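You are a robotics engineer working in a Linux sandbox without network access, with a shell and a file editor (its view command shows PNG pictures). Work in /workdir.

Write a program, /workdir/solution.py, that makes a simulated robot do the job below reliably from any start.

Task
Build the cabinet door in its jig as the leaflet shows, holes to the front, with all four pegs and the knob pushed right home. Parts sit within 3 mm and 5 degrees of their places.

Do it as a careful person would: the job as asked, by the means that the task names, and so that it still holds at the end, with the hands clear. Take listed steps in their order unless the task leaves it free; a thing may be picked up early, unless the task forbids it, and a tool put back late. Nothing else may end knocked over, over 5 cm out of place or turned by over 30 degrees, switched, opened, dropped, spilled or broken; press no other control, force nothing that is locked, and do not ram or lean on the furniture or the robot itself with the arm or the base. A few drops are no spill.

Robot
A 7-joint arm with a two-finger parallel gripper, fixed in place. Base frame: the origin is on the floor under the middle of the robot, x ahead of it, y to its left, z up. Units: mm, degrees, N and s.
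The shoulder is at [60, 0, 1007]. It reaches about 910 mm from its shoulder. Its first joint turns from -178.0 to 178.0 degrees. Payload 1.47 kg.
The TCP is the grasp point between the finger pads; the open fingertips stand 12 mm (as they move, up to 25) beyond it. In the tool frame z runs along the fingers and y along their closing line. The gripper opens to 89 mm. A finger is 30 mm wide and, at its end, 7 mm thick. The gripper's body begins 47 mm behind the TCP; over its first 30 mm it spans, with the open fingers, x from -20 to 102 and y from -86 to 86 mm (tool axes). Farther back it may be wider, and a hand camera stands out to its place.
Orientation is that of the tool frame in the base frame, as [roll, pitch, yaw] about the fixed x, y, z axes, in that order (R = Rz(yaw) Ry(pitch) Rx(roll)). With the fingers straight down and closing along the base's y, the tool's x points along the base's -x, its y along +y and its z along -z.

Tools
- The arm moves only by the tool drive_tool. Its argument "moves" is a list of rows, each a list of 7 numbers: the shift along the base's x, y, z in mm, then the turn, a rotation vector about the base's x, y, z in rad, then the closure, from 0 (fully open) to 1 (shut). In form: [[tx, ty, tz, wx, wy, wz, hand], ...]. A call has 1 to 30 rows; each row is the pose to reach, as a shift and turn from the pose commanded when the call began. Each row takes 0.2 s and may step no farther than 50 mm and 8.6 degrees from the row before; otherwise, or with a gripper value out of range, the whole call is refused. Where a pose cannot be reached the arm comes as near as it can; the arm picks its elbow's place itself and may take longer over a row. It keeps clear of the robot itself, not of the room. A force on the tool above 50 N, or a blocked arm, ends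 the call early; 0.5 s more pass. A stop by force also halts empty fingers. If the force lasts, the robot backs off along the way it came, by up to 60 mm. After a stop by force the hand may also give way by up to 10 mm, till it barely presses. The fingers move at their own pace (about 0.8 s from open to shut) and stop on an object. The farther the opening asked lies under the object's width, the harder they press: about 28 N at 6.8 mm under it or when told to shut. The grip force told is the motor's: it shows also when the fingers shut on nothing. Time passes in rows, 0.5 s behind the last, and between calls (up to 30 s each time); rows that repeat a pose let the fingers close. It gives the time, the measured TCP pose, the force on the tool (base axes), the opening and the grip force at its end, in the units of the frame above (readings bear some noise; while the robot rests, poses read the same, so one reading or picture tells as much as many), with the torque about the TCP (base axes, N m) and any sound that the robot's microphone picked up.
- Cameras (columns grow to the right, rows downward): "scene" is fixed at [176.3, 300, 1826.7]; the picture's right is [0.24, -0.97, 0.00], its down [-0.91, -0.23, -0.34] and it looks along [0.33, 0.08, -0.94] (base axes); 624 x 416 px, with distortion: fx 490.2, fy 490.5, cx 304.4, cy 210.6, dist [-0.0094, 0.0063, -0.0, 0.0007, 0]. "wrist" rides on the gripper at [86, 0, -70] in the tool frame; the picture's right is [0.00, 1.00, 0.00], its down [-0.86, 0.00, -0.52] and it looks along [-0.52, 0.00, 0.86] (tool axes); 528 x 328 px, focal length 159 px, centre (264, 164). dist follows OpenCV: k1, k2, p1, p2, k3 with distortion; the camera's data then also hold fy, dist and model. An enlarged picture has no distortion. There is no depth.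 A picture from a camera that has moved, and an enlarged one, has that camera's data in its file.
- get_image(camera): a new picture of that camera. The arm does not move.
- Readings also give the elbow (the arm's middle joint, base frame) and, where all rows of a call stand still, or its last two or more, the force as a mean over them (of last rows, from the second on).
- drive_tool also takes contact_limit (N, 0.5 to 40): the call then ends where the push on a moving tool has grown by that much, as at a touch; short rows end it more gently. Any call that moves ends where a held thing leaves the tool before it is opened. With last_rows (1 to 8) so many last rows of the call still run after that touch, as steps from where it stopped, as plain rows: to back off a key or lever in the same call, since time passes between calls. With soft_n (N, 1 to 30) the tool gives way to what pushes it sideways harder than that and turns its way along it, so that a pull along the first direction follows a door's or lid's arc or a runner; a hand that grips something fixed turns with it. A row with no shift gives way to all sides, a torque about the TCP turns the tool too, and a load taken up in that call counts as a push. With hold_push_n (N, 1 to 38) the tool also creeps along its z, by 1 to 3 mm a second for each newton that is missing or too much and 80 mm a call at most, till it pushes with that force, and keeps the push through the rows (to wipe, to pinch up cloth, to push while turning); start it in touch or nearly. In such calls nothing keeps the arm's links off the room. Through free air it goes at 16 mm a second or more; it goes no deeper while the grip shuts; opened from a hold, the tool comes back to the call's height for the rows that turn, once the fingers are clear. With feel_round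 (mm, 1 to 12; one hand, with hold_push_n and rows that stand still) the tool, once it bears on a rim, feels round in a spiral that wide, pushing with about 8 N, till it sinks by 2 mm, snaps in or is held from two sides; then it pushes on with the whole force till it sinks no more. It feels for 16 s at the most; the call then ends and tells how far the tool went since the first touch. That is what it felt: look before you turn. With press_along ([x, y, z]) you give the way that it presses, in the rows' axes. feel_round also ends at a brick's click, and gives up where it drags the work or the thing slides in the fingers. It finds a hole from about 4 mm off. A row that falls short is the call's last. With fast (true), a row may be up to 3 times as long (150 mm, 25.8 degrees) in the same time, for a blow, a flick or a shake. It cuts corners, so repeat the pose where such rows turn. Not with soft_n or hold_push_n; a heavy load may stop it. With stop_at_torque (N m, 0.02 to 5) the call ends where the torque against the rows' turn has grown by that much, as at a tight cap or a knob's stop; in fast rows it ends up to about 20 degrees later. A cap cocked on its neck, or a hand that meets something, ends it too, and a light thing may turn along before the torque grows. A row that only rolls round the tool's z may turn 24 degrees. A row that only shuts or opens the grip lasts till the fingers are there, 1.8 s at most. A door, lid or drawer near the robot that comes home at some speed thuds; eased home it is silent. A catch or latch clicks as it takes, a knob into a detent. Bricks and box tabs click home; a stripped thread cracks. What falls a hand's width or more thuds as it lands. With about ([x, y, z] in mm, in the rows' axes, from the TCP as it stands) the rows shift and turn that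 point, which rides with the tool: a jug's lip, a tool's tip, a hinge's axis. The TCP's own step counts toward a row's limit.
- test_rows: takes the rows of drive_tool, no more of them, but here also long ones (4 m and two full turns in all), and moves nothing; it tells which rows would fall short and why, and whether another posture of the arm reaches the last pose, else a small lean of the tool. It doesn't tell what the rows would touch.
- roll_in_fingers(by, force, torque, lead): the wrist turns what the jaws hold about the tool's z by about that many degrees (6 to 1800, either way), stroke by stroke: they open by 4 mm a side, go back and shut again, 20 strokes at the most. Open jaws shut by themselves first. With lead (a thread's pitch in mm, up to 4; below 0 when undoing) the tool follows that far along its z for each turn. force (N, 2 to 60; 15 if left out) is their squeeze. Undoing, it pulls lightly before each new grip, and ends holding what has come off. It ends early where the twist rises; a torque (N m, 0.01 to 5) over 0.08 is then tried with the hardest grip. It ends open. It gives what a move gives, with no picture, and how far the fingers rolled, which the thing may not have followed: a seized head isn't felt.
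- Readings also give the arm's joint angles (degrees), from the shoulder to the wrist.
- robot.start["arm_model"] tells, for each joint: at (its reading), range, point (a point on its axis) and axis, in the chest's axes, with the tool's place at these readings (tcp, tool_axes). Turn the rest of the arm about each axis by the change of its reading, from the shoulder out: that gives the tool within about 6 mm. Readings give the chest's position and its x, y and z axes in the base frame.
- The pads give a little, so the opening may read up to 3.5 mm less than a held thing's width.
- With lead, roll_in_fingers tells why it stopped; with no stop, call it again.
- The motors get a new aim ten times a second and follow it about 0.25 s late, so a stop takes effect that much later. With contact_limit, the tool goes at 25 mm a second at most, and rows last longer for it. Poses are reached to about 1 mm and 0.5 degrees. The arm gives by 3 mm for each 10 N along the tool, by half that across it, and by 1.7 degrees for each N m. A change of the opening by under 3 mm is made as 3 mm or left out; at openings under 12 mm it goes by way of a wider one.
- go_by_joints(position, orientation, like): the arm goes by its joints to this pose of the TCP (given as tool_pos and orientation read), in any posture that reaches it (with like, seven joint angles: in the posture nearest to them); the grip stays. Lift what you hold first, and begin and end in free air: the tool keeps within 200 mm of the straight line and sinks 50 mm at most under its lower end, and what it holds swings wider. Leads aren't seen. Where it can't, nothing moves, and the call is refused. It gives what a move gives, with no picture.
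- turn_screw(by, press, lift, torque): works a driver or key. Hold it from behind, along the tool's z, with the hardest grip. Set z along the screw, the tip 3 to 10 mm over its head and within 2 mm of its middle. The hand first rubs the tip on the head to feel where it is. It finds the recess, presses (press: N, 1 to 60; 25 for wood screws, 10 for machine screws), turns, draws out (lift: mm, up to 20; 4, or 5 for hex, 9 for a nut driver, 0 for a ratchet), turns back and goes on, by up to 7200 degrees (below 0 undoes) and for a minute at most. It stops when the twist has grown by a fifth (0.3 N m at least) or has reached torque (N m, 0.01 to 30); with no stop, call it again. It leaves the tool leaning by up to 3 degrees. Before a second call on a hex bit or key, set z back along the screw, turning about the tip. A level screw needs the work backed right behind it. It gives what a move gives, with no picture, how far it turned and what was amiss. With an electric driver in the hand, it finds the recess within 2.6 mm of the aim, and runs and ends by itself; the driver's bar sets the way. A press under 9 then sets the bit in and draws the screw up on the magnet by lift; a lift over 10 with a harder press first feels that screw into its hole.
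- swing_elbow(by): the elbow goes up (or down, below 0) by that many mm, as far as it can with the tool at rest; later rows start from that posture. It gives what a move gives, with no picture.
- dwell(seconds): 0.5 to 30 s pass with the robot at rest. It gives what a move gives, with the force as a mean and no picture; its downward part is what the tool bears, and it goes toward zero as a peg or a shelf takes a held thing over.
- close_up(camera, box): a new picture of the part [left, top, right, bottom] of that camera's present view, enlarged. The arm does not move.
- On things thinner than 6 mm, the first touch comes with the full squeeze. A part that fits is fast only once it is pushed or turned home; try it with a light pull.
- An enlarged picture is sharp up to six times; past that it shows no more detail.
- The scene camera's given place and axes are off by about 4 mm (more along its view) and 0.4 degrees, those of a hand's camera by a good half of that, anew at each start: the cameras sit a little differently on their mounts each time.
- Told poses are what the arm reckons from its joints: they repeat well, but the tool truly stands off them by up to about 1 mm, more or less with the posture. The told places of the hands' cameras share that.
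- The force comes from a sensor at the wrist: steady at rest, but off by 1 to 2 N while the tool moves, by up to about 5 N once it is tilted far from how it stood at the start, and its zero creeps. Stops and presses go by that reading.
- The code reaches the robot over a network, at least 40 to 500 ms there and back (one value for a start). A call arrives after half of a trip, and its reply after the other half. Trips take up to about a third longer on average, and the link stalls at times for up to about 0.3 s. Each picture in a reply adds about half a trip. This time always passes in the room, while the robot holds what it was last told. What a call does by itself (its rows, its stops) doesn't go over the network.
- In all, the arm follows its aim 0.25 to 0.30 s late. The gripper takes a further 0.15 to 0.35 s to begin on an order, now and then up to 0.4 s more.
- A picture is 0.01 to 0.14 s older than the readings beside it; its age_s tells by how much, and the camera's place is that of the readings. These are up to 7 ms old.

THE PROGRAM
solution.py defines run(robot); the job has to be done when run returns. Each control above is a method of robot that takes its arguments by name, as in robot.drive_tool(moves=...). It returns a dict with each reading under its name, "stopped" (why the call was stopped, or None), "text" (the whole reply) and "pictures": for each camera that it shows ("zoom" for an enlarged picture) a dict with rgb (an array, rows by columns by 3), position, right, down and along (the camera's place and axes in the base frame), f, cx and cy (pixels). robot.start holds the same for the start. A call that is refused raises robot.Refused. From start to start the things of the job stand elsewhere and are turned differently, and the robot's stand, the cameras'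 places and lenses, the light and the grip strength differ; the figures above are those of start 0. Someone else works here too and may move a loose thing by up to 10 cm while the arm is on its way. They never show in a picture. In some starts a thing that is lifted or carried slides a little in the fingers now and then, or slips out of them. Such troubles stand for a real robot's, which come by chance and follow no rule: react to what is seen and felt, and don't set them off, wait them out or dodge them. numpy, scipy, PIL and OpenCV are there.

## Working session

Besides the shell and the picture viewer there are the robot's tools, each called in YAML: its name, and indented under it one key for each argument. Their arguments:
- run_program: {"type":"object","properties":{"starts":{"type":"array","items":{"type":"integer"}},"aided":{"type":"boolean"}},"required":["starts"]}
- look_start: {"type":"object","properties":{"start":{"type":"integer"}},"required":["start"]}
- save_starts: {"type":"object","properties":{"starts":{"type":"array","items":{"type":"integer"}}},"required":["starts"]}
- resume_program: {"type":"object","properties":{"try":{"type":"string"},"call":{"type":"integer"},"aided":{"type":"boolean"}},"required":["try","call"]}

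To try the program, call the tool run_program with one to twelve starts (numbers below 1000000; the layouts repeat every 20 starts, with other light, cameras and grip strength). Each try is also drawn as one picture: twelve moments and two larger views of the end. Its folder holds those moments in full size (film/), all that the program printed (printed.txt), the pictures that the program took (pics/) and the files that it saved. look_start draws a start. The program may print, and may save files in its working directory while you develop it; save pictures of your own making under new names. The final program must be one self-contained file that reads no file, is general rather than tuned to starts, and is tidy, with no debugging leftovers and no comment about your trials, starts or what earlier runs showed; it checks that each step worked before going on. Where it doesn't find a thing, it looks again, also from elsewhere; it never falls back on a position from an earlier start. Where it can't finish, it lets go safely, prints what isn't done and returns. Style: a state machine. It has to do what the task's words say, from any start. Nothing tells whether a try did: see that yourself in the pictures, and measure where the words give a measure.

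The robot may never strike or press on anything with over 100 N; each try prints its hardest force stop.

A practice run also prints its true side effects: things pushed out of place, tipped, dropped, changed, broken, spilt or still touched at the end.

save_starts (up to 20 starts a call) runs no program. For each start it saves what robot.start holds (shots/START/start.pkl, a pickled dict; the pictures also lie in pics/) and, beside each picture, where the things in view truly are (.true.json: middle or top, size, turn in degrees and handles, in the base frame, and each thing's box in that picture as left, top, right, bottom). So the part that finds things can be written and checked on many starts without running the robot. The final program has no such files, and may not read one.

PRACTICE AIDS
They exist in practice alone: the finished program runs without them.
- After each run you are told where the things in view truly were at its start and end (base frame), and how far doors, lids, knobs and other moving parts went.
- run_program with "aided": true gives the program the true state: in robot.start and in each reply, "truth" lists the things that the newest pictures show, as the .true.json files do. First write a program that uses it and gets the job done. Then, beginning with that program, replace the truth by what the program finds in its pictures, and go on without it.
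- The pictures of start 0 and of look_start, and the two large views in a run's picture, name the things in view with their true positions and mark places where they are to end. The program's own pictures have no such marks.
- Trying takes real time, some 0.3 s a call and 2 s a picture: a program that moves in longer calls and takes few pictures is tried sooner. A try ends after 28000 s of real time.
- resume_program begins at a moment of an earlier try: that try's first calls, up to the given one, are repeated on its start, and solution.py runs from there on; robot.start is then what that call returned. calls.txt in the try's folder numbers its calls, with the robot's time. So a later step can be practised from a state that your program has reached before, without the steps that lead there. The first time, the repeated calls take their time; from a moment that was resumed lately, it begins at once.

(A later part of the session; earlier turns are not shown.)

```bash
cd /workdir && wc -l src/* && ls runs | tail -20
```

```text
    76 src/10_geom.py
   150 src/20_solids.py
    81 src/25_kit.py
   216 src/30_fit.py
   165 src/32_spot.py
    38 src/35_hand.py
   128 src/37_leaflet.py
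    97 src/40_kin.py
   235 src/50_arm.py
   178 src/60_bench.py
   325 src/65_plan.py
   450 src/70_build.py
  2139 total
023_start24
023_start25
023_start32
024_start3
025_start42
025_start46
025_start52
025_start55
026_start100
026_start101
026_start103
026_start105
026_start107
026_start109
026_start110
026_start112
026_start114
026_start116
026_start117
026_start46
```

```bash
cd /workdir && cat src/40_kin.py src/50_arm.py
```

```text
# ---------------------------------------------------------------------------
# The arm's kinematics
# ---------------------------------------------------------------------------

class Kinematics:
    EASE = np.array([0.1, 0.1, 0.4, 0.1, 0.45, 0.1, 0.05])    # dislike of each joint's departure
    EASY = np.array([0.0, 20.0, 0.0, 100.0, 0.0, 50.0, 0.0])
    MARGINS = np.array([22, 22, 22, 12, 22, 22, 9])           # how far each joint should stay from its ends
    AMENDS = np.array([1, 1, 0, 1, 0, 0.7, 0])                # how readily each joint departs from an even turn
    # The middle joints' readings from which postures are sought; the last two turn the wrist over, for a level hand.
    SEEDS = [(20, 0, 100, 0, 50), (0, 0, 140, 130, 55), (0, 0, 140, -130, 55)]
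    MAST = np.array([-90.0, 165.0])                           # the pole on the robot's stand
    STRAIGHT = 33.0                                           # the elbow's reading near full stretch
    NEAREST = 170.0                                           # how near the wrist may come to the first axis

    def __init__(self, start):
        model = start['arm_model']
        chest = frame(*start['chest axes'], start['chest position'])
        self.at = np.array(model['at'])
        self.low, self.high = np.array(model['range']).T
        self.low[3] = self.STRAIGHT
        self.points = apply(chest, model['point'])
        self.axes = unit(np.array(model['axis'])) @ chest[:3, :3].T
        self.tool = chest @ frame(*model['tool_axes'], model['tcp'])
        self.wrist = apply(inv(self.tool), self.points[4])
        self.stretch = np.linalg.norm(self.forward(self.low)[1][4] - self.points[1])

    def forward(self, joints):
        """The tool's pose, and a point and the axis of each joint."""
        pose, points, axes = np.eye(4), [], []
        for point, axis, angle in zip(self.points, self.axes, joints - self.at):
            points.append(apply(pose, point))
            axes.append(pose[:3, :3] @ axis)
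            step = turn(axis, angle)
            step[:3, 3] = point - step[:3, :3] @ point
            pose = pose @ step
        return pose @ self.tool, np.array(points), np.array(axes)

    def strain(self, joints, relax=True):
        """Residuals that grow in awkward postures and near the joints' ends, and their slopes."""
        margins = self.MARGINS if relax else 5
        over = joints - np.clip(joints, self.low + margins, self.high - margins)
        residuals = np.r_[relax * self.EASE * (joints - self.EASY), 3 * over]
        return residuals, np.vstack([np.diag(relax * self.EASE), np.diag(3.0 * (over != 0))])

    def solve(self, goal, joints, relax=True):
        """A posture for a pose: the easiest found from these joints, or else the nearest; or None."""
        joints = np.array(joints, float)
        for _ in range(40):
            pose, points, axes = self.forward(joints)
            miss = np.r_[goal[:3, 3] - pose[:3, 3], 5 * six_of(goal @ inv(pose))[3:]]
            slopes = np.vstack([np.radians(np.cross(axes, pose[:3, 3] - points)).T, 5 * axes.T])
            residuals, eases = self.strain(joints, relax)
            normal = 30 * slopes.T @ slopes + eases.T @ eases + 0.5 * np.eye(7)
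            step = np.linalg.solve(normal, 30 * slopes.T @ miss - eases.T @ residuals)
            size = np.abs(step).max()
            joints += step * min(1.0, 25 / max(size, 1e-9))
            if size < 0.2:
                break
        by_mast = relax and np.linalg.norm(points[3, :2] - self.MAST) < 135
        return joints if np.linalg.norm(miss) < 3 and self.allows(joints, points) and not by_mast else None

    def allows(self, joints, points):
        room = np.minimum(joints - self.low, self.high - joints).min()
        return room > 3 and np.linalg.norm((points[4] - points[0])[:2]) > self.NEAREST

    def way(self, first, last, count, straight):
        """The postures from one to another by even turns; if `straight`, amended to keep the TCP on its line."""
        line = np.linspace(*(self.forward(joints)[0][:3, 3] for joints in (first, last)), count)
        for joints, place in zip(np.linspace(first, last, count), line):
            for _ in range(4 * straight):
                pose, points, axes = self.forward(joints)
                slopes = np.radians(np.cross(axes, pose[:3, 3] - points)).T * self.AMENDS
                pull = np.linalg.solve(slopes @ slopes.T + 12 * np.eye(3), place - pose[:3, 3])
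                joints = joints + self.AMENDS * (pull @ slopes)
            yield joints

    def slack(self, goal):
        """How much farther than a pose the arm would reach at full stretch."""
        x, y, z = apply(inv(goal), self.points[1])
        return self.stretch - np.hypot(np.hypot(x, y) - np.hypot(*self.wrist[:2]), z - self.wrist[2])

    def postures(self, goal):
        """(cost, joints) of the postures that reach a pose, the easiest first."""
        if self.slack(goal) < 0:
            return []
        bearing = heading(apply(goal, [0, 0, -200]) - self.points[0])
        found, level = [], goal[2, 2] > -0.4
        for seed, roll in itertools.product(self.SEEDS if level else self.SEEDS[:1], (-120, 120)):
            joints = self.solve(goal, [bearing, *seed, roll])
            if joints is None or max(abs(joints[2]), abs(joints[0] - bearing)) > (55 if level else 85):
                continue
            if all(np.abs(joints - other).max() > 10 for _, other in found):
                found.append((np.linalg.norm(self.strain(joints)[0]), joints))
        return sorted(found, key=lambda entry: entry[0])


# ---------------------------------------------------------------------------
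# Moving and looking
# ---------------------------------------------------------------------------

class Trouble(Exception):
    """A step did not work."""


class Slip(Trouble):
    """What the fingers held has left them."""


class NoWay(Trouble):
    """The hand can't get to a pose."""


class Limbs:
    """The arm in a posture, as a string of balls."""

    RADIUS = 62.0

    def __init__(self, kinematics, joints):
        self.tool, points, axes = kinematics.forward(joints)
        forearm = points[4] - np.array([[300, 0], [170, 0], [70, 55], [0, 55]]) @ axes[4:6]
        knees = [points[1], points[3], *forearm, apply(self.tool, [0, 0, -270])]
        self.allowed = kinematics.allows(joints, points)
        self.centres = np.vstack([np.linspace(a, b, 4, endpoint=False) for a, b in zip(knees[1:], knees)])

    def clearance(self, things, enough):
        return min(thing.shape.distance(apply(inv(thing.pose), self.centres), enough + self.RADIUS)
                   for thing in things) - self.RADIUS


class Arm:
    """The robot's moves. `aim` is the pose commanded, `pose` the pose measured."""

    ROOM = 14.0         # the clearance kept on long ways
    STIFFNESS = 2.0     # N a mm, about
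    CLUTTER = patch(shift(z=BENCH_TOP + 45), span(4000), span(4000))       # what may lie about unknown
    # Postures on the way: how much of the first joint's and of the others' turns is done, and how far it is raised.
    DETOURS = [None, (0.5, 0.5, 12), (0, 1, 0), (1, 0, 0), (0, 0.5, 20), (1, 0.5, 20)]

    def __init__(self, robot):
        self.robot, self.kinematics = robot, Kinematics(robot.start)
        self.held = None        # the thing in the fingers
        self.in_hand = None     # its pose in tool axes
        self.snapped = False    # a snap has been heard
        self._note(robot.start)
        self.aim, self.closure = self.pose, 0.0
        self.readings = 1       # on how many readings the aim rests

    @property
    def grip(self):
        return Grip(inv(self.in_hand), self.gap)

    def call(self, control, **arguments):
        try:
            return getattr(self.robot, control)(**arguments)
        except self.robot.Refused as refusal:
            raise Trouble(f'{control} was refused: {refusal}') from None

    def _note(self, reply):
        self.pose = shift(*reply['tool_pos'])
        self.pose[:3, :3] = Rotation.from_euler('xyz', reply['orientation'], degrees=True).as_matrix()
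        self.joints, self.force = np.array(reply['joint angles']), np.array(reply['ft_force'])
        self.gap = reply['finger_gap']
        if self.held:
            self.held.pose = self.pose @ self.in_hand

    def _arrive(self, reply, goal):
        """Take in a move's reply; tell whether the move ran to its end."""
        self._note(reply)
        self.snapped |= 'snap' in reply['text']
        touched = 'as much as was asked' in (reply['stopped'] or '')
        if self.held and (self.gap < 2 or 'left the tool' in reply['text']):
            self.aim, self.readings, self.held = self.pose, 0, None
            raise Slip('the part has left the fingers')
        if touched:
            way = six_of(inv(self.aim) @ goal)
            share = six_of(inv(self.aim) @ self.pose)[:3] @ way[:3] / max(way[:3] @ way[:3], 1.0)
            self.aim, self.readings = self.aim @ nudge(share * way), 0
        elif reply['stopped'] or 'out of reach' in reply['text']:
            self.aim, self.readings = self.pose, 0
            raise Trouble(reply['stopped'] or 'a pose is out of reach')
        else:
            self.aim = goal
        return not touched

    def rest(self):
        """Take the aim, which shifts when the hand gives way to a touch, from how the tool stands in free air."""
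        self.readings = min(self.readings + 1, 6)
        self.aim = self.aim @ nudge(six_of(inv(self.aim) @ self.pose) / self.readings)

    def follow(self, poses, limit=None):
        """Go through poses, one a row; False if a touch of `limit` N ended the move."""
        options = {'contact_limit': float(limit)} if limit else {}
        for some in np.array_split(poses, 1 + len(poses) // 25):
            rows = [[*(pose - self.aim)[:3, 3].tolist(), *np.radians(six_of(pose @ inv(self.aim))[3:]).tolist(),
                     self.closure] for pose in some]
            if not self._arrive(self.call('drive_tool', moves=rows, **options), some[-1]):
                return False
        return True

    def drive(self, goal, pace=25.0, limit=None):
        """Go straight to a pose at `pace` mm a row."""
        distance, angle = apart(self.aim, goal)
        shares = np.linspace(0, 1, 2 + int(max(distance / pace, angle / 6)))[1:]
        return self.follow([self.aim @ nudge(share * six_of(inv(self.aim) @ goal)) for share in shares], limit)

    def shove(self, way, force, far, idle):
        """Push on by up to `far` mm till a force is felt, keeping to the line while the arm bends; then ease off.

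        `idle` is the force read in free air. Tells whether the force was reached."""
        start, attitude, pushed = self.pose[:3, 3], turned_like(self.aim), False
        for _ in range(int(far / 2 + force)):
            gone, felt = self.pose[:3, 3] - start, self.force - idle
            pushed = -felt @ way >= force
            if pushed or gone @ way > far:
                break
            aside = np.cross(way, np.cross(0.8 * (felt / self.STIFFNESS - gone), way)).clip(-1.5, 1.5)
            ahead = np.clip((force + felt @ way) / self.STIFFNESS, 1.5, 3)
            self.drive(shift(*(aside + ahead * way)) @ self.aim)
        self.drive(shift(*self.pose[:3, 3]) @ attitude, 5)
        return pushed

    def swing(self, first, last, straight):
        """Go from one stop (pose, joints) to the next, so that the joints come to stand as it says."""
        misses = [six_of(inv(self.kinematics.forward(joints)[0]) @ pose) for pose, joints in (first, last)]
        way = np.hstack([list(self.kinematics.way(first[1], last[1], 40, straight)), np.linspace(*misses, 40)])

        def poses(way):
            return [self.kinematics.forward(point[:7])[0] @ nudge(point[7:]) for point in way]

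        rows = np.cumsum([0] + [max(np.divide(apart(a, b), [40, 7])) for a, b in itertools.pairwise(poses(way))])
        even = np.linspace(0, rows[-1], 2 + int(rows[-1]))[1:]
        self.follow(poses(np.transpose([np.interp(even, rows, column) for column in way.T])))

    def set_gap(self, gap):
        closure = float(np.clip(1 - gap / FULL_GAP, 0, 1))
        if closure != self.closure:
            self.closure = closure
            self.drive(self.aim)

    def clearance(self, pose, things, enough):
        """The clearance of the hand and of what it holds at a pose, up to `enough`."""
        enough = hand_at(pose, self.gap).clearance(things, enough)
        return Thing(self.held.shape, pose @ self.in_hand).clearance(things, enough) if self.held else enough

    def _roomy(self, pose, things):
        """Whether the hand is well clear at a pose, and what it holds would be clear after sliding down."""
        return (self.clearance(pose, [self.CLUTTER, *things], self.ROOM) >= self.ROOM
                and not (self.held and self.clearance(shift(z=-25) @ pose, things, 0) < 0))

    def _exits(self, pose, joints, things):
        """The roomy stops (pose, joints) at a pose, straight above it, and above it toward the robot."""
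        stops, least = [(pose, joints)], self.clearance(pose, things, 0.5) - 0.5
        for way in (Z, Z - 0.6 * unit(pose[:3, 3] * [1, 1, 0])):
            raised = joints
            for rise in (25, 50, 85, 125, 170, 220, 280):
                above = shift(*(rise * way)) @ pose
                raised = self.kinematics.solve(above, raised, relax=False)
                if raised is None or self.clearance(above, things, 0) < least:
                    break
                stops.append((above, raised))
            else:
                break
        return [stop for stop in stops if self._roomy(stop[0], things)]

    def _swings_freely(self, first, last, straight, things):
        count = 3 + int(np.abs((last - first) * [3, 3, 2, 2, 1.5, 1.5, 1]).max() / 6)
        path = (Limbs(self.kinematics, joints) for joints in self.kinematics.way(first, last, count, straight))
        return all((limbs.allowed or not straight) and self._roomy(limbs.tool, things)
                   and limbs.clearance(things, self.ROOM) > self.ROOM - 0.1 for limbs in path)

    def _route(self, goal, things):
        """A free way to a pose: its stops (over the present pose, perhaps a detour, over the goal), and if it is straight.

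        What is held goes straight if it can, so as to stay over the bench."""
        ups = self._exits(self.aim, self.joints, things)
        postures = sorted(self.kinematics.postures(goal),
                          key=lambda entry: entry[0] + np.abs(entry[1] - self.joints).max() / (30 if self.held else 70))
        for _, posture in postures:
            downs = self._exits(goal, posture, things)
            pairs = sorted(itertools.product(ups, downs), key=lambda pair: pair[0][0][2, 3] + pair[1][0][2, 3])
            manners = [(None, True)] * bool(self.held) + [(detour, False) for detour in self.DETOURS]
            for (detour, straight), (up, down) in itertools.product(manners, pairs):
                stops = [up, down]
                if detour:
                    slewed, bent, raised = detour
                    between = up[1] + np.r_[slewed, [bent] * 6] * (down[1] - up[1]) - raised * np.eye(7)[1]
                    stops.insert(1, (self.kinematics.forward(between)[0], between))
                if all(self._swings_freely(a[1], b[1], straight, things) for a, b in zip(stops, stops[1:])):
                    return stops, straight
        raise NoWay('there is no free way' if postures else 'a pose is out of reach')

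    def travel(self, goal, things):
        """Go to a pose through free air: up, across and down, as low as things allow."""
        self.rest()
        stops, straight = self._route(goal, things)
        if apart(self.aim, stops[0][0])[0] > 1:
            self.drive(stops[0][0])
        for first, last in zip(stops, stops[1:]):
            self.swing(first, last, straight)
        planned, present = (self.kinematics.forward(joints)[1][3] for joints in (stops[-1][1], self.joints))
        if np.linalg.norm(planned - present) > 50 and present[2] < planned[2]:
            self._arrive(self.call('swing_elbow', by=float(planned[2] - present[2] + 10)), self.aim)
        self.rest()
        if apart(self.aim, goal)[0] > 2:
            self.drive(goal, 15)
            self.rest()


class Eyes:
    def __init__(self, robot, arm):
        self.arm = arm
        self.mounts = {'wrist': Mount(sees_arm=False), 'scene': Mount(sees_arm=True)}
        self.whole = {name: View(robot.start['pictures'][name], mount) for name, mount in self.mounts.items()}
        self.on_hand = inv(arm.pose) @ self.whole['wrist'].told

    def look(self, camera, points, border=8.0):
        """An enlarged picture of these points and `border` mm round them."""
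        arm, whole = self.arm, self.whole[camera]
        if camera == 'wrist':
            whole.told = arm.pose @ self.on_hand
        pixels, depth = whole.project(np.asarray(points, float))
        room = border * whole.focal[0] / np.maximum(depth[:, None], 50)
        low = (pixels - room).min(axis=0).clip(0, whole.size)
        high = (pixels + room).max(axis=0).clip(0, whole.size)
        half = whole.size / 2 * np.clip(((high - low) / whole.size).max(), 1 / 6, 0.99)
        middle = np.clip((low + high) / 2, half, whole.size - half)
        frame_box = np.r_[middle - half, middle + half].round().astype(int).tolist()
        picture = arm.call('close_up', camera=camera, box=frame_box)['pictures']['zoom']
        return View(picture, self.mounts[camera], hand_at(arm.pose, arm.gap))
```

```bash
cd /workdir && cat src/65_plan.py
```

```text
# ---------------------------------------------------------------------------
# Planning: which part to take, in which grip, and where to put it
# ---------------------------------------------------------------------------

HOVER = 60.0        # how far behind a grip the hand stops to look
STAND_OFF = 7.0     # how far before an opening a part is lined up
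SPARE_PLACES = list(itertools.product((100, 30, 0, -30, -100), (-110, -95, -125, -80, -140, -155)))   # before the jig


@dataclass(eq=False)
class Berth:
    """A place for a part, and the way into it, in the axes of the thing that takes it."""

    host: Thing
    seat: np.ndarray
    way: np.ndarray
    mouth: float            # how far from the seat the part has to enter
    lead: np.ndarray        # from where it is brought before the mouth
    final: bool = False     # it is the part's place in the door
    early: float = 0.0      # how far before the seat the part may be let go

    def __post_init__(self):
        self.nominal = self.host.pose

    def pose(self, out=0.0):
        return self.host.pose @ shift(*(-out * self.way)) @ self.seat

    @property
    def inward(self):
        return self.host.pose[:3, :3] @ self.way

    @property
    def porch(self):
        return self.host.pose @ shift(*(self.lead - (self.mouth + STAND_OFF) * self.way)) @ self.seat

    @property
    def give(self):
        """How far the host yields to a push."""
        return DOOR_GIVE * (self.seat[2, 3] - 70) * self.way[1]

    def proud(self, part):
        """How far a part is from being right in."""
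        return (self.seat[:3, 3] - apply(inv(self.host.pose), part.place)) @ self.way

    def holds(self, part, slack=0.0):
        """Whether a part is in the mouth, or within `slack` mm of it."""
        return apart(part.pose, self.pose())[0] < self.mouth + slack


@dataclass(eq=False)
class Plan:
    part: Thing
    start: np.ndarray       # the part's pose, among those that its symmetry allows
    grip: Grip
    tipped: bool = False    # the grip tips the part into that pose
    berth: Berth = None
    gap: float = 0.0        # the opening with which the hand comes to the part

    def pick(self):
        return self.start @ self.grip.pose

    @property
    def hover(self):
        return self.pick @ shift(z=-HOVER)


def slant_cost(tool):
    """A hand is best that closes level and points down, or else away from the robot."""
    return 20 * (1 + tool[2, 2]) + 60 * abs(tool[2, 1]) + 20 * max(0, -tool[:2, 2] @ unit(tool[:2, 3]))


def turning_cost(a, b):
    return 2 * (3 - np.sum(a[:3, :3] * b[:3, :3]))


def moving_cost(a, b):
    turning = turning_cost(a, b)
    return turning + 3 * (turning > 0.1) + np.linalg.norm((a - b)[:3, 3]) / 30


def cheapest(options, surcharge):
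    """Of (cost, option) pairs, the one that costs least with its surcharge, or (inf, None)."""
    best = (np.inf, None)
    for cost, option in sorted(options, key=first):
        if cost >= best[0]:
            break
        cost += surcharge(option)
        if cost < best[0]:
            best = (cost, option)
    return best


class Planner:
    """Plans the next move of one of the leaflet's steps."""

    def __init__(self, arm, bench, step):
        self.arm, self.bench, self.step = arm, bench, step
        self.postures, self.openings, self.failed = {}, {}, []
        door = joined(bench.door, bench.jig.pose) if bench.door else copy.copy(bench.jig)
        self.home = Berth(door, step.seat, Y if step.kind.plug else -Z, step.kind.mouth, -50 * Y, final=True)
        self.homes = [self.home]
        if step.kind.shape is PANEL:        # if it can't be lifted over the rails' tenons, it may pass between them
            self.home.early = 24
            self.homes.append(replace(self.home, mouth=118, early=18))
        if step.kind.shape is KNOB_STILE:   # with a finger under it, it can be set on the tenons' ends
            self.homes.append(replace(self.home, early=18))

    def posture(self, pose):
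        """The cost of the easiest posture that reaches a pose, and the wrist's roll in it."""
        key = (*(pose[:3, :3] * 8).round().ravel(), *(pose[:3, 3] / 6).round())
        if key not in self.postures:
            kinematics, fixed = self.arm.kinematics, [self.bench.bounds, *self.bench.door]
            self.postures[key] = min([(cost, joints[6]) for cost, joints in kinematics.postures(pose)
                                      if Limbs(kinematics, joints).clearance(fixed, 16) > 15], default=(np.inf, 0))
        return self.postures[key]

    def strain(self, pose):
        """What it costs the arm to reach a pose; infinite if it can't."""
        return max(0.0, self.posture(pose)[0] - 15) / 2 + 2 * max(0.0, 10 - self.arm.kinematics.slack(pose))

    def opening(self, part, pose, grip, rooms=(16, 10, 5)):
        """The widest useful opening with which the hand gets to and from a part at a pose, or 0."""
        tool, others = pose @ grip.pose, self.bench.obstacles(but=part)
        if tool[2, 2] > 0.1 or hand_at(tool, grip.width).clearance(others, 1) < 1:
            return 0
        others += [Thing(part.shape, pose)] * (part is not self.arm.held)
        for room in rooms:
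            gap = max(grip.width + room, 13)
            if all(hand_at(tool @ shift(z=-back), gap).clearance(others, 1) >= 1 for back in (0, 12, 30, HOVER)):
                return gap
        return 0

    def barred(self, part, poses):
        """Whether another loose part is in a part's way at one of these poses."""
        others = [other for other in self.bench.loose if other is not part]
        return any(Thing(part.shape, pose).clearance(others, 0) < -2.5 for pose in poses)

    def shortfall(self, part, grip, berth):
        """How far before its seat a part must be let go, for want of room for the hand; infinite if too far."""
        outs = np.arange(0, berth.early + 1 + 8 * (part is self.arm.held), 3)
        return next((out for out in outs if self.opening(part, berth.pose(out), grip)), np.inf)

    def placing_cost(self, part, grip, berth):
        """What it costs to bring a part into a berth; infinite if the hand can't."""
        before = berth.pose(berth.mouth + STAND_OFF) @ grip.pose
        cost = self.shortfall(part, grip, berth) if self.arm.kinematics.slack(before) > 0 else np.inf
        if cost < np.inf:
            cost += max(self.strain(berth.porch @ grip.pose), self.strain(before)) + 40 * (berth in self.homes[1:])
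        return cost + 16 * (cost < np.inf and self.strain(shift(z=25) @ before) == np.inf)

    def spare_places(self, part, attitude):
        """(room, berth) for a part on the bench, the roomiest first."""
        berths = [Berth(copy.copy(self.bench.jig), shift(x, y) @ resting(part.shape, attitude), -Z, 0, 20 * Z)
                  for x, y in SPARE_PLACES]
        rooms = [Thing(part.shape, berth.pose()).clearance(self.bench.things(but=part), 45) for berth in berths]
        return sorted(zip(rooms, berths), key=lambda entry: -entry[0])

    def free_slots(self, part):
        rack, seats = self.bench.slots(part.shape)
        others = [thing for thing in self.bench.things(but=part) if thing is not rack]
        return [Berth(copy.copy(rack), seat @ yaw, -Z, 0 if part.shape is PEG else 28, 20 * Z)
                for seat in seats for yaw in turns(Z, 2)
                if part.shape is not KNOB and Thing(part.shape, rack.pose @ seat).clearance(others, 5) >= 5]

    def ledges(self, part):
        """Berths that leave room for a finger under a stile: the jig's rear blocks, or the rails' tenons."""
        if part.shape is not self.step.kind.shape:
            return []
        if self.bench.door:
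            return [replace(self.homes[-1], seat=self.step.seat @ turn(Z, 180), final=False)]
        leaning = shift(0, 34.5, 80) @ turn(X, -12) @ shift(0, FACE, 22.5)
        return [Berth(copy.copy(self.bench.jig), leaning @ yaw, -Z, 0, 20 * Z) for yaw in turns(Z, 2)]

    def perches(self, part):
        """Groups of berths where a part can be set down for a new grip, the best first."""
        spare = [[berth for attitude in attitudes for room, berth in self.spare_places(part, attitude)[:2] if room > 6]
                 for attitudes in self.bench.kinds[part.shape].perches]
        yield from [spare[0], self.ledges(part), spare[1]] if part.shape in STILES else [self.free_slots(part), *spare]

    def stances(self, part):
        """A part's pose; for an upright panel also that tipped toward the robot, as far as its slot lets it."""
        foot = shift(*part.place[:2], BENCH_TOP + 17) @ turned_like(self.bench.jig.pose)
        upright = part.shape is PANEL and abs(part.pose[2, 1]) < 0.025
        return [part.pose] + [foot @ turn(X, 3.5) @ inv(foot) @ part.pose] * bool(upright)

    def _best(self, parts, grips, berths, useful=lambda berth: True):
        """The cheapest plan that takes one of the parts to one of the useful berths, or None."""
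        useful = functools.lru_cache(maxsize=None)(useful)
        scene = np.array([part.pose for part in self.bench.loose]).tobytes()
        seats = [(berth.pose(), berth) for berth in berths]
        slants = {grip: [(slant_cost(seat @ grip.pose), berth) for seat, berth in seats if seat[2] @ grip.pose[:, 2] < 0.1]
                  for grip in grips}
        least = {grip: min(map(first, options)) for grip, options in slants.items() if options}

        def berth_cost(part, grip, berth):
            cost = self.placing_cost(part, grip, berth) + turning_cost(berth.pose(), self.home.pose())
            return cost if cost < np.inf and useful(berth) else np.inf

        @functools.lru_cache(maxsize=None)
        def placing(part, grip):
            return cheapest(slants[grip], lambda berth: berth_cost(part, grip, berth))

        def surcharge(plan):
            key = (scene, plan.start.tobytes(), plan.grip)
            if key not in self.openings:
                self.openings[key] = self.arm.kinematics.slack(plan.pick) > 0 and self.opening(
                    plan.part, plan.start, plan.grip, (24, 18) if plan.tipped else (16, 10, 5))
            plan.gap = self.openings[key]
            cost, plan.berth = placing(plan.part, plan.grip) if plan.gap else (np.inf, None)
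            if plan.berth:
                roll = self.posture(plan.berth.porch @ plan.grip.pose)[1] - self.posture(plan.pick)[1]
                cost += abs(roll) / 30 + 2 * max(plan.grip.width + 16 - plan.gap, 0)
                cost += max(self.strain(plan.hover), self.strain(plan.pick)) - least[plan.grip]
            return cost

        parts = [part for part in parts if not self.barred(part, [shift(z=z) @ part.pose for z in range(6, 70, 4)])]
        starts = [(part, pose @ symmetry, pose is not part.pose) for part in parts for pose in self.stances(part)
                  for symmetry in self.bench.kinds[part.shape].symmetries]
        plans = [Plan(part, start, grip, tipped) for part, start, tipped in starts for grip in least
                 if start[2] @ grip.pose[:, 2] < 0.1]
        return cheapest([(plan.grip.cost + least[plan.grip] + 8 * plan.tipped + slant_cost(plan.pick)
                          + moving_cost(self.arm.pose, plan.pick), plan) for plan in plans], surcharge)[1]

    def _homeward(self, parts, groups):
        """A plan to the door, else to a perch from which one leads on, among so many groups; or None."""
        way_in = [self.home.pose(out) for out in np.arange(0, self.home.mouth + 2 * STAND_OFF, 4)]
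        plan = self._best([part for part in parts if not self.barred(part, way_in)], self.step.kind.grips, self.homes)
        for part in parts:
            for rank, berths in zip(range(0 if plan else groups), self.perches(part)):
                if plan := self._via(part, berths, lambda: self._homeward([part], rank)):
                    break
        return plan

    def _leads_on(self, part, berth, sequel):
        """Whether a function finds a plan once a part has been put into a berth."""
        pose, part.pose = part.pose, berth.pose()
        self.bench.let_settle(part)
        plan, part.pose = sequel(), pose
        return plan is not None

    def _via(self, part, berths, sequel):
        """A plan that takes a part to one of the berths, such that a function then finds a plan; or None."""
        handles = self.bench.kinds[part.shape].handles
        return self._best([part], handles, berths, lambda berth: self._leads_on(part, berth, sequel))

    def _drag(self, part):
        """A plan that slides a part under the shut fingertips to where it has the most room, or None."""
        jig, things, obstacles = self.bench.jig.pose, self.bench.things(but=part), self.bench.obstacles(but=part)

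        def room(way):
            moved = Thing(part.shape, shift(*way) @ part.pose)
            return moved.clearance(things, 30) if apply(inv(jig), moved.corners)[:, 1].min() > -200 else -np.inf

        def passable(way, tool):
            return all(room(share * way) > min(room(0 * way), 0) - 1.5 and self.strain(shift(*share * way) @ tool) < 60
                       and hand_at(shift(*share * way) @ tool, 0).clearance(obstacles, 2) > 1.5
                       for share in np.linspace(0, 1, 5))

        top = shift(*part.place[:2], part.corners[:, 2].max()) @ turned_like(jig)
        tools = [top @ grip_at(-ahead * Y, downward(yaw, tilt), 0, 0, 15 * bool(tilt)).pose
                 for ahead in (0, 12) for tilt in (0, 15, 30) for yaw in (0, 90, -90, 180)]
        ways = [far * (jig @ yaw)[:3, 0] for yaw in turns(Z, 8) for far in (15, 25, 40, 60, 90, 130)]
        gains = [(room(way) - room(0 * way) - np.linalg.norm(way) / 20, way) for way in ways]
        for (gain, way), tool in itertools.product(sorted(gains, key=first, reverse=True), tools):
            if gain > 2 and passable(way, tool) and self.strain(tool @ shift(z=-HOVER)) < 60:
                berth = Berth(copy.copy(self.bench.jig), inv(jig) @ shift(*way) @ part.pose, -Z, 0, 0 * Z)
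                return Plan(part, part.pose, Grip(inv(part.pose) @ tool, 0), berth=berth)
        return None

    def _onward(self, parts):
        """A plan that brings one of the parts nearer to the door, if need be by dragging it; or None."""
        if plan := self._homeward(parts, 3):
            return plan
        for plan in filter(None, map(self._drag, parts)):
            if self._leads_on(plan.part, plan.berth, lambda: self._homeward([plan.part], 2)):
                return plan
        return None

    def plan(self):
        """Bring a part of the step's kind nearer to the door, or else move a part that is in its way."""
        parts = self.bench.stock(self.step.kind)
        if plan := self._onward(parts):
            return plan
        seated = Thing(self.step.kind.shape, self.home.pose())
        for other in self.bench.loose:
            if other.clearance([seated] + [part for part in parts if part is not other], 45) < 45:
                for berths in self.perches(other):
                    if plan := self._via(other, berths, lambda: self._onward(parts)):
                        return plan
        if plan := next(filter(None, map(self._drag, parts)), None):
            return plan
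        raise Trouble(f'there is no way to grip the {self.step.name}')

    def stops(self, porch):
        """The hand's poses on the way to a porch.

        The tray is near the bench's edge, so what is taken there goes behind it first; the knob is turned there."""
        arm, part, tray = self.arm, self.arm.held, self.bench.fixtures[TRAY]
        x, y, _ = apply(inv(tray.pose), part.place)
        if not self.bench.kinds[part.shape].plug or x < -150 or y > 30:
            return []
        place = shift(*apply(tray.pose, [min(x, 0), 45, 80]))
        ends = [(arm.pose, arm.joints[6])]
        ends += [(porch @ arm.grip.pose, self.posture(porch @ arm.grip.pose)[1])] * (part.shape is KNOB)
        stops = [(place @ turned_like(tool @ arm.in_hand) @ arm.grip.pose, roll) for tool, roll in ends]
        return [stop for stop, roll in stops if self.strain(stop) < 15 and abs(self.posture(stop)[1] - roll) < 120
                and arm.clearance(stop, self.bench.obstacles(but=part), arm.ROOM) >= arm.ROOM]

    def plan_anew(self, failed):
        """For the part in the hand: a plan to a berth in place of a failed one, mostly for a new grip; or None."""
        arm, part = self.arm, self.arm.held
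        grips = [Grip(symmetry @ arm.grip.pose, arm.gap) for symmetry in self.bench.kinds[part.shape].symmetries]
        untried = self.homes if failed.final and self.placing_cost(part, arm.grip, failed) == np.inf else []
        self.failed.append(failed.pose())
        for berths in itertools.chain([untried], self.perches(part)) if len(self.failed) < 4 else []:
            berths = [berth for berth in berths
                      if berth.final or all(apart(berth.pose(), pose)[0] > 9 for pose in self.failed)]
            options = [(slant_cost(berth.pose() @ grip.pose), Plan(part, arm.pose @ inv(grip.pose), grip, berth=berth))
                       for grip in grips for berth in berths]
            if plan := cheapest(options, lambda plan: self.placing_cost(part, plan.grip, plan.berth))[1]:
                return plan
        return None
```

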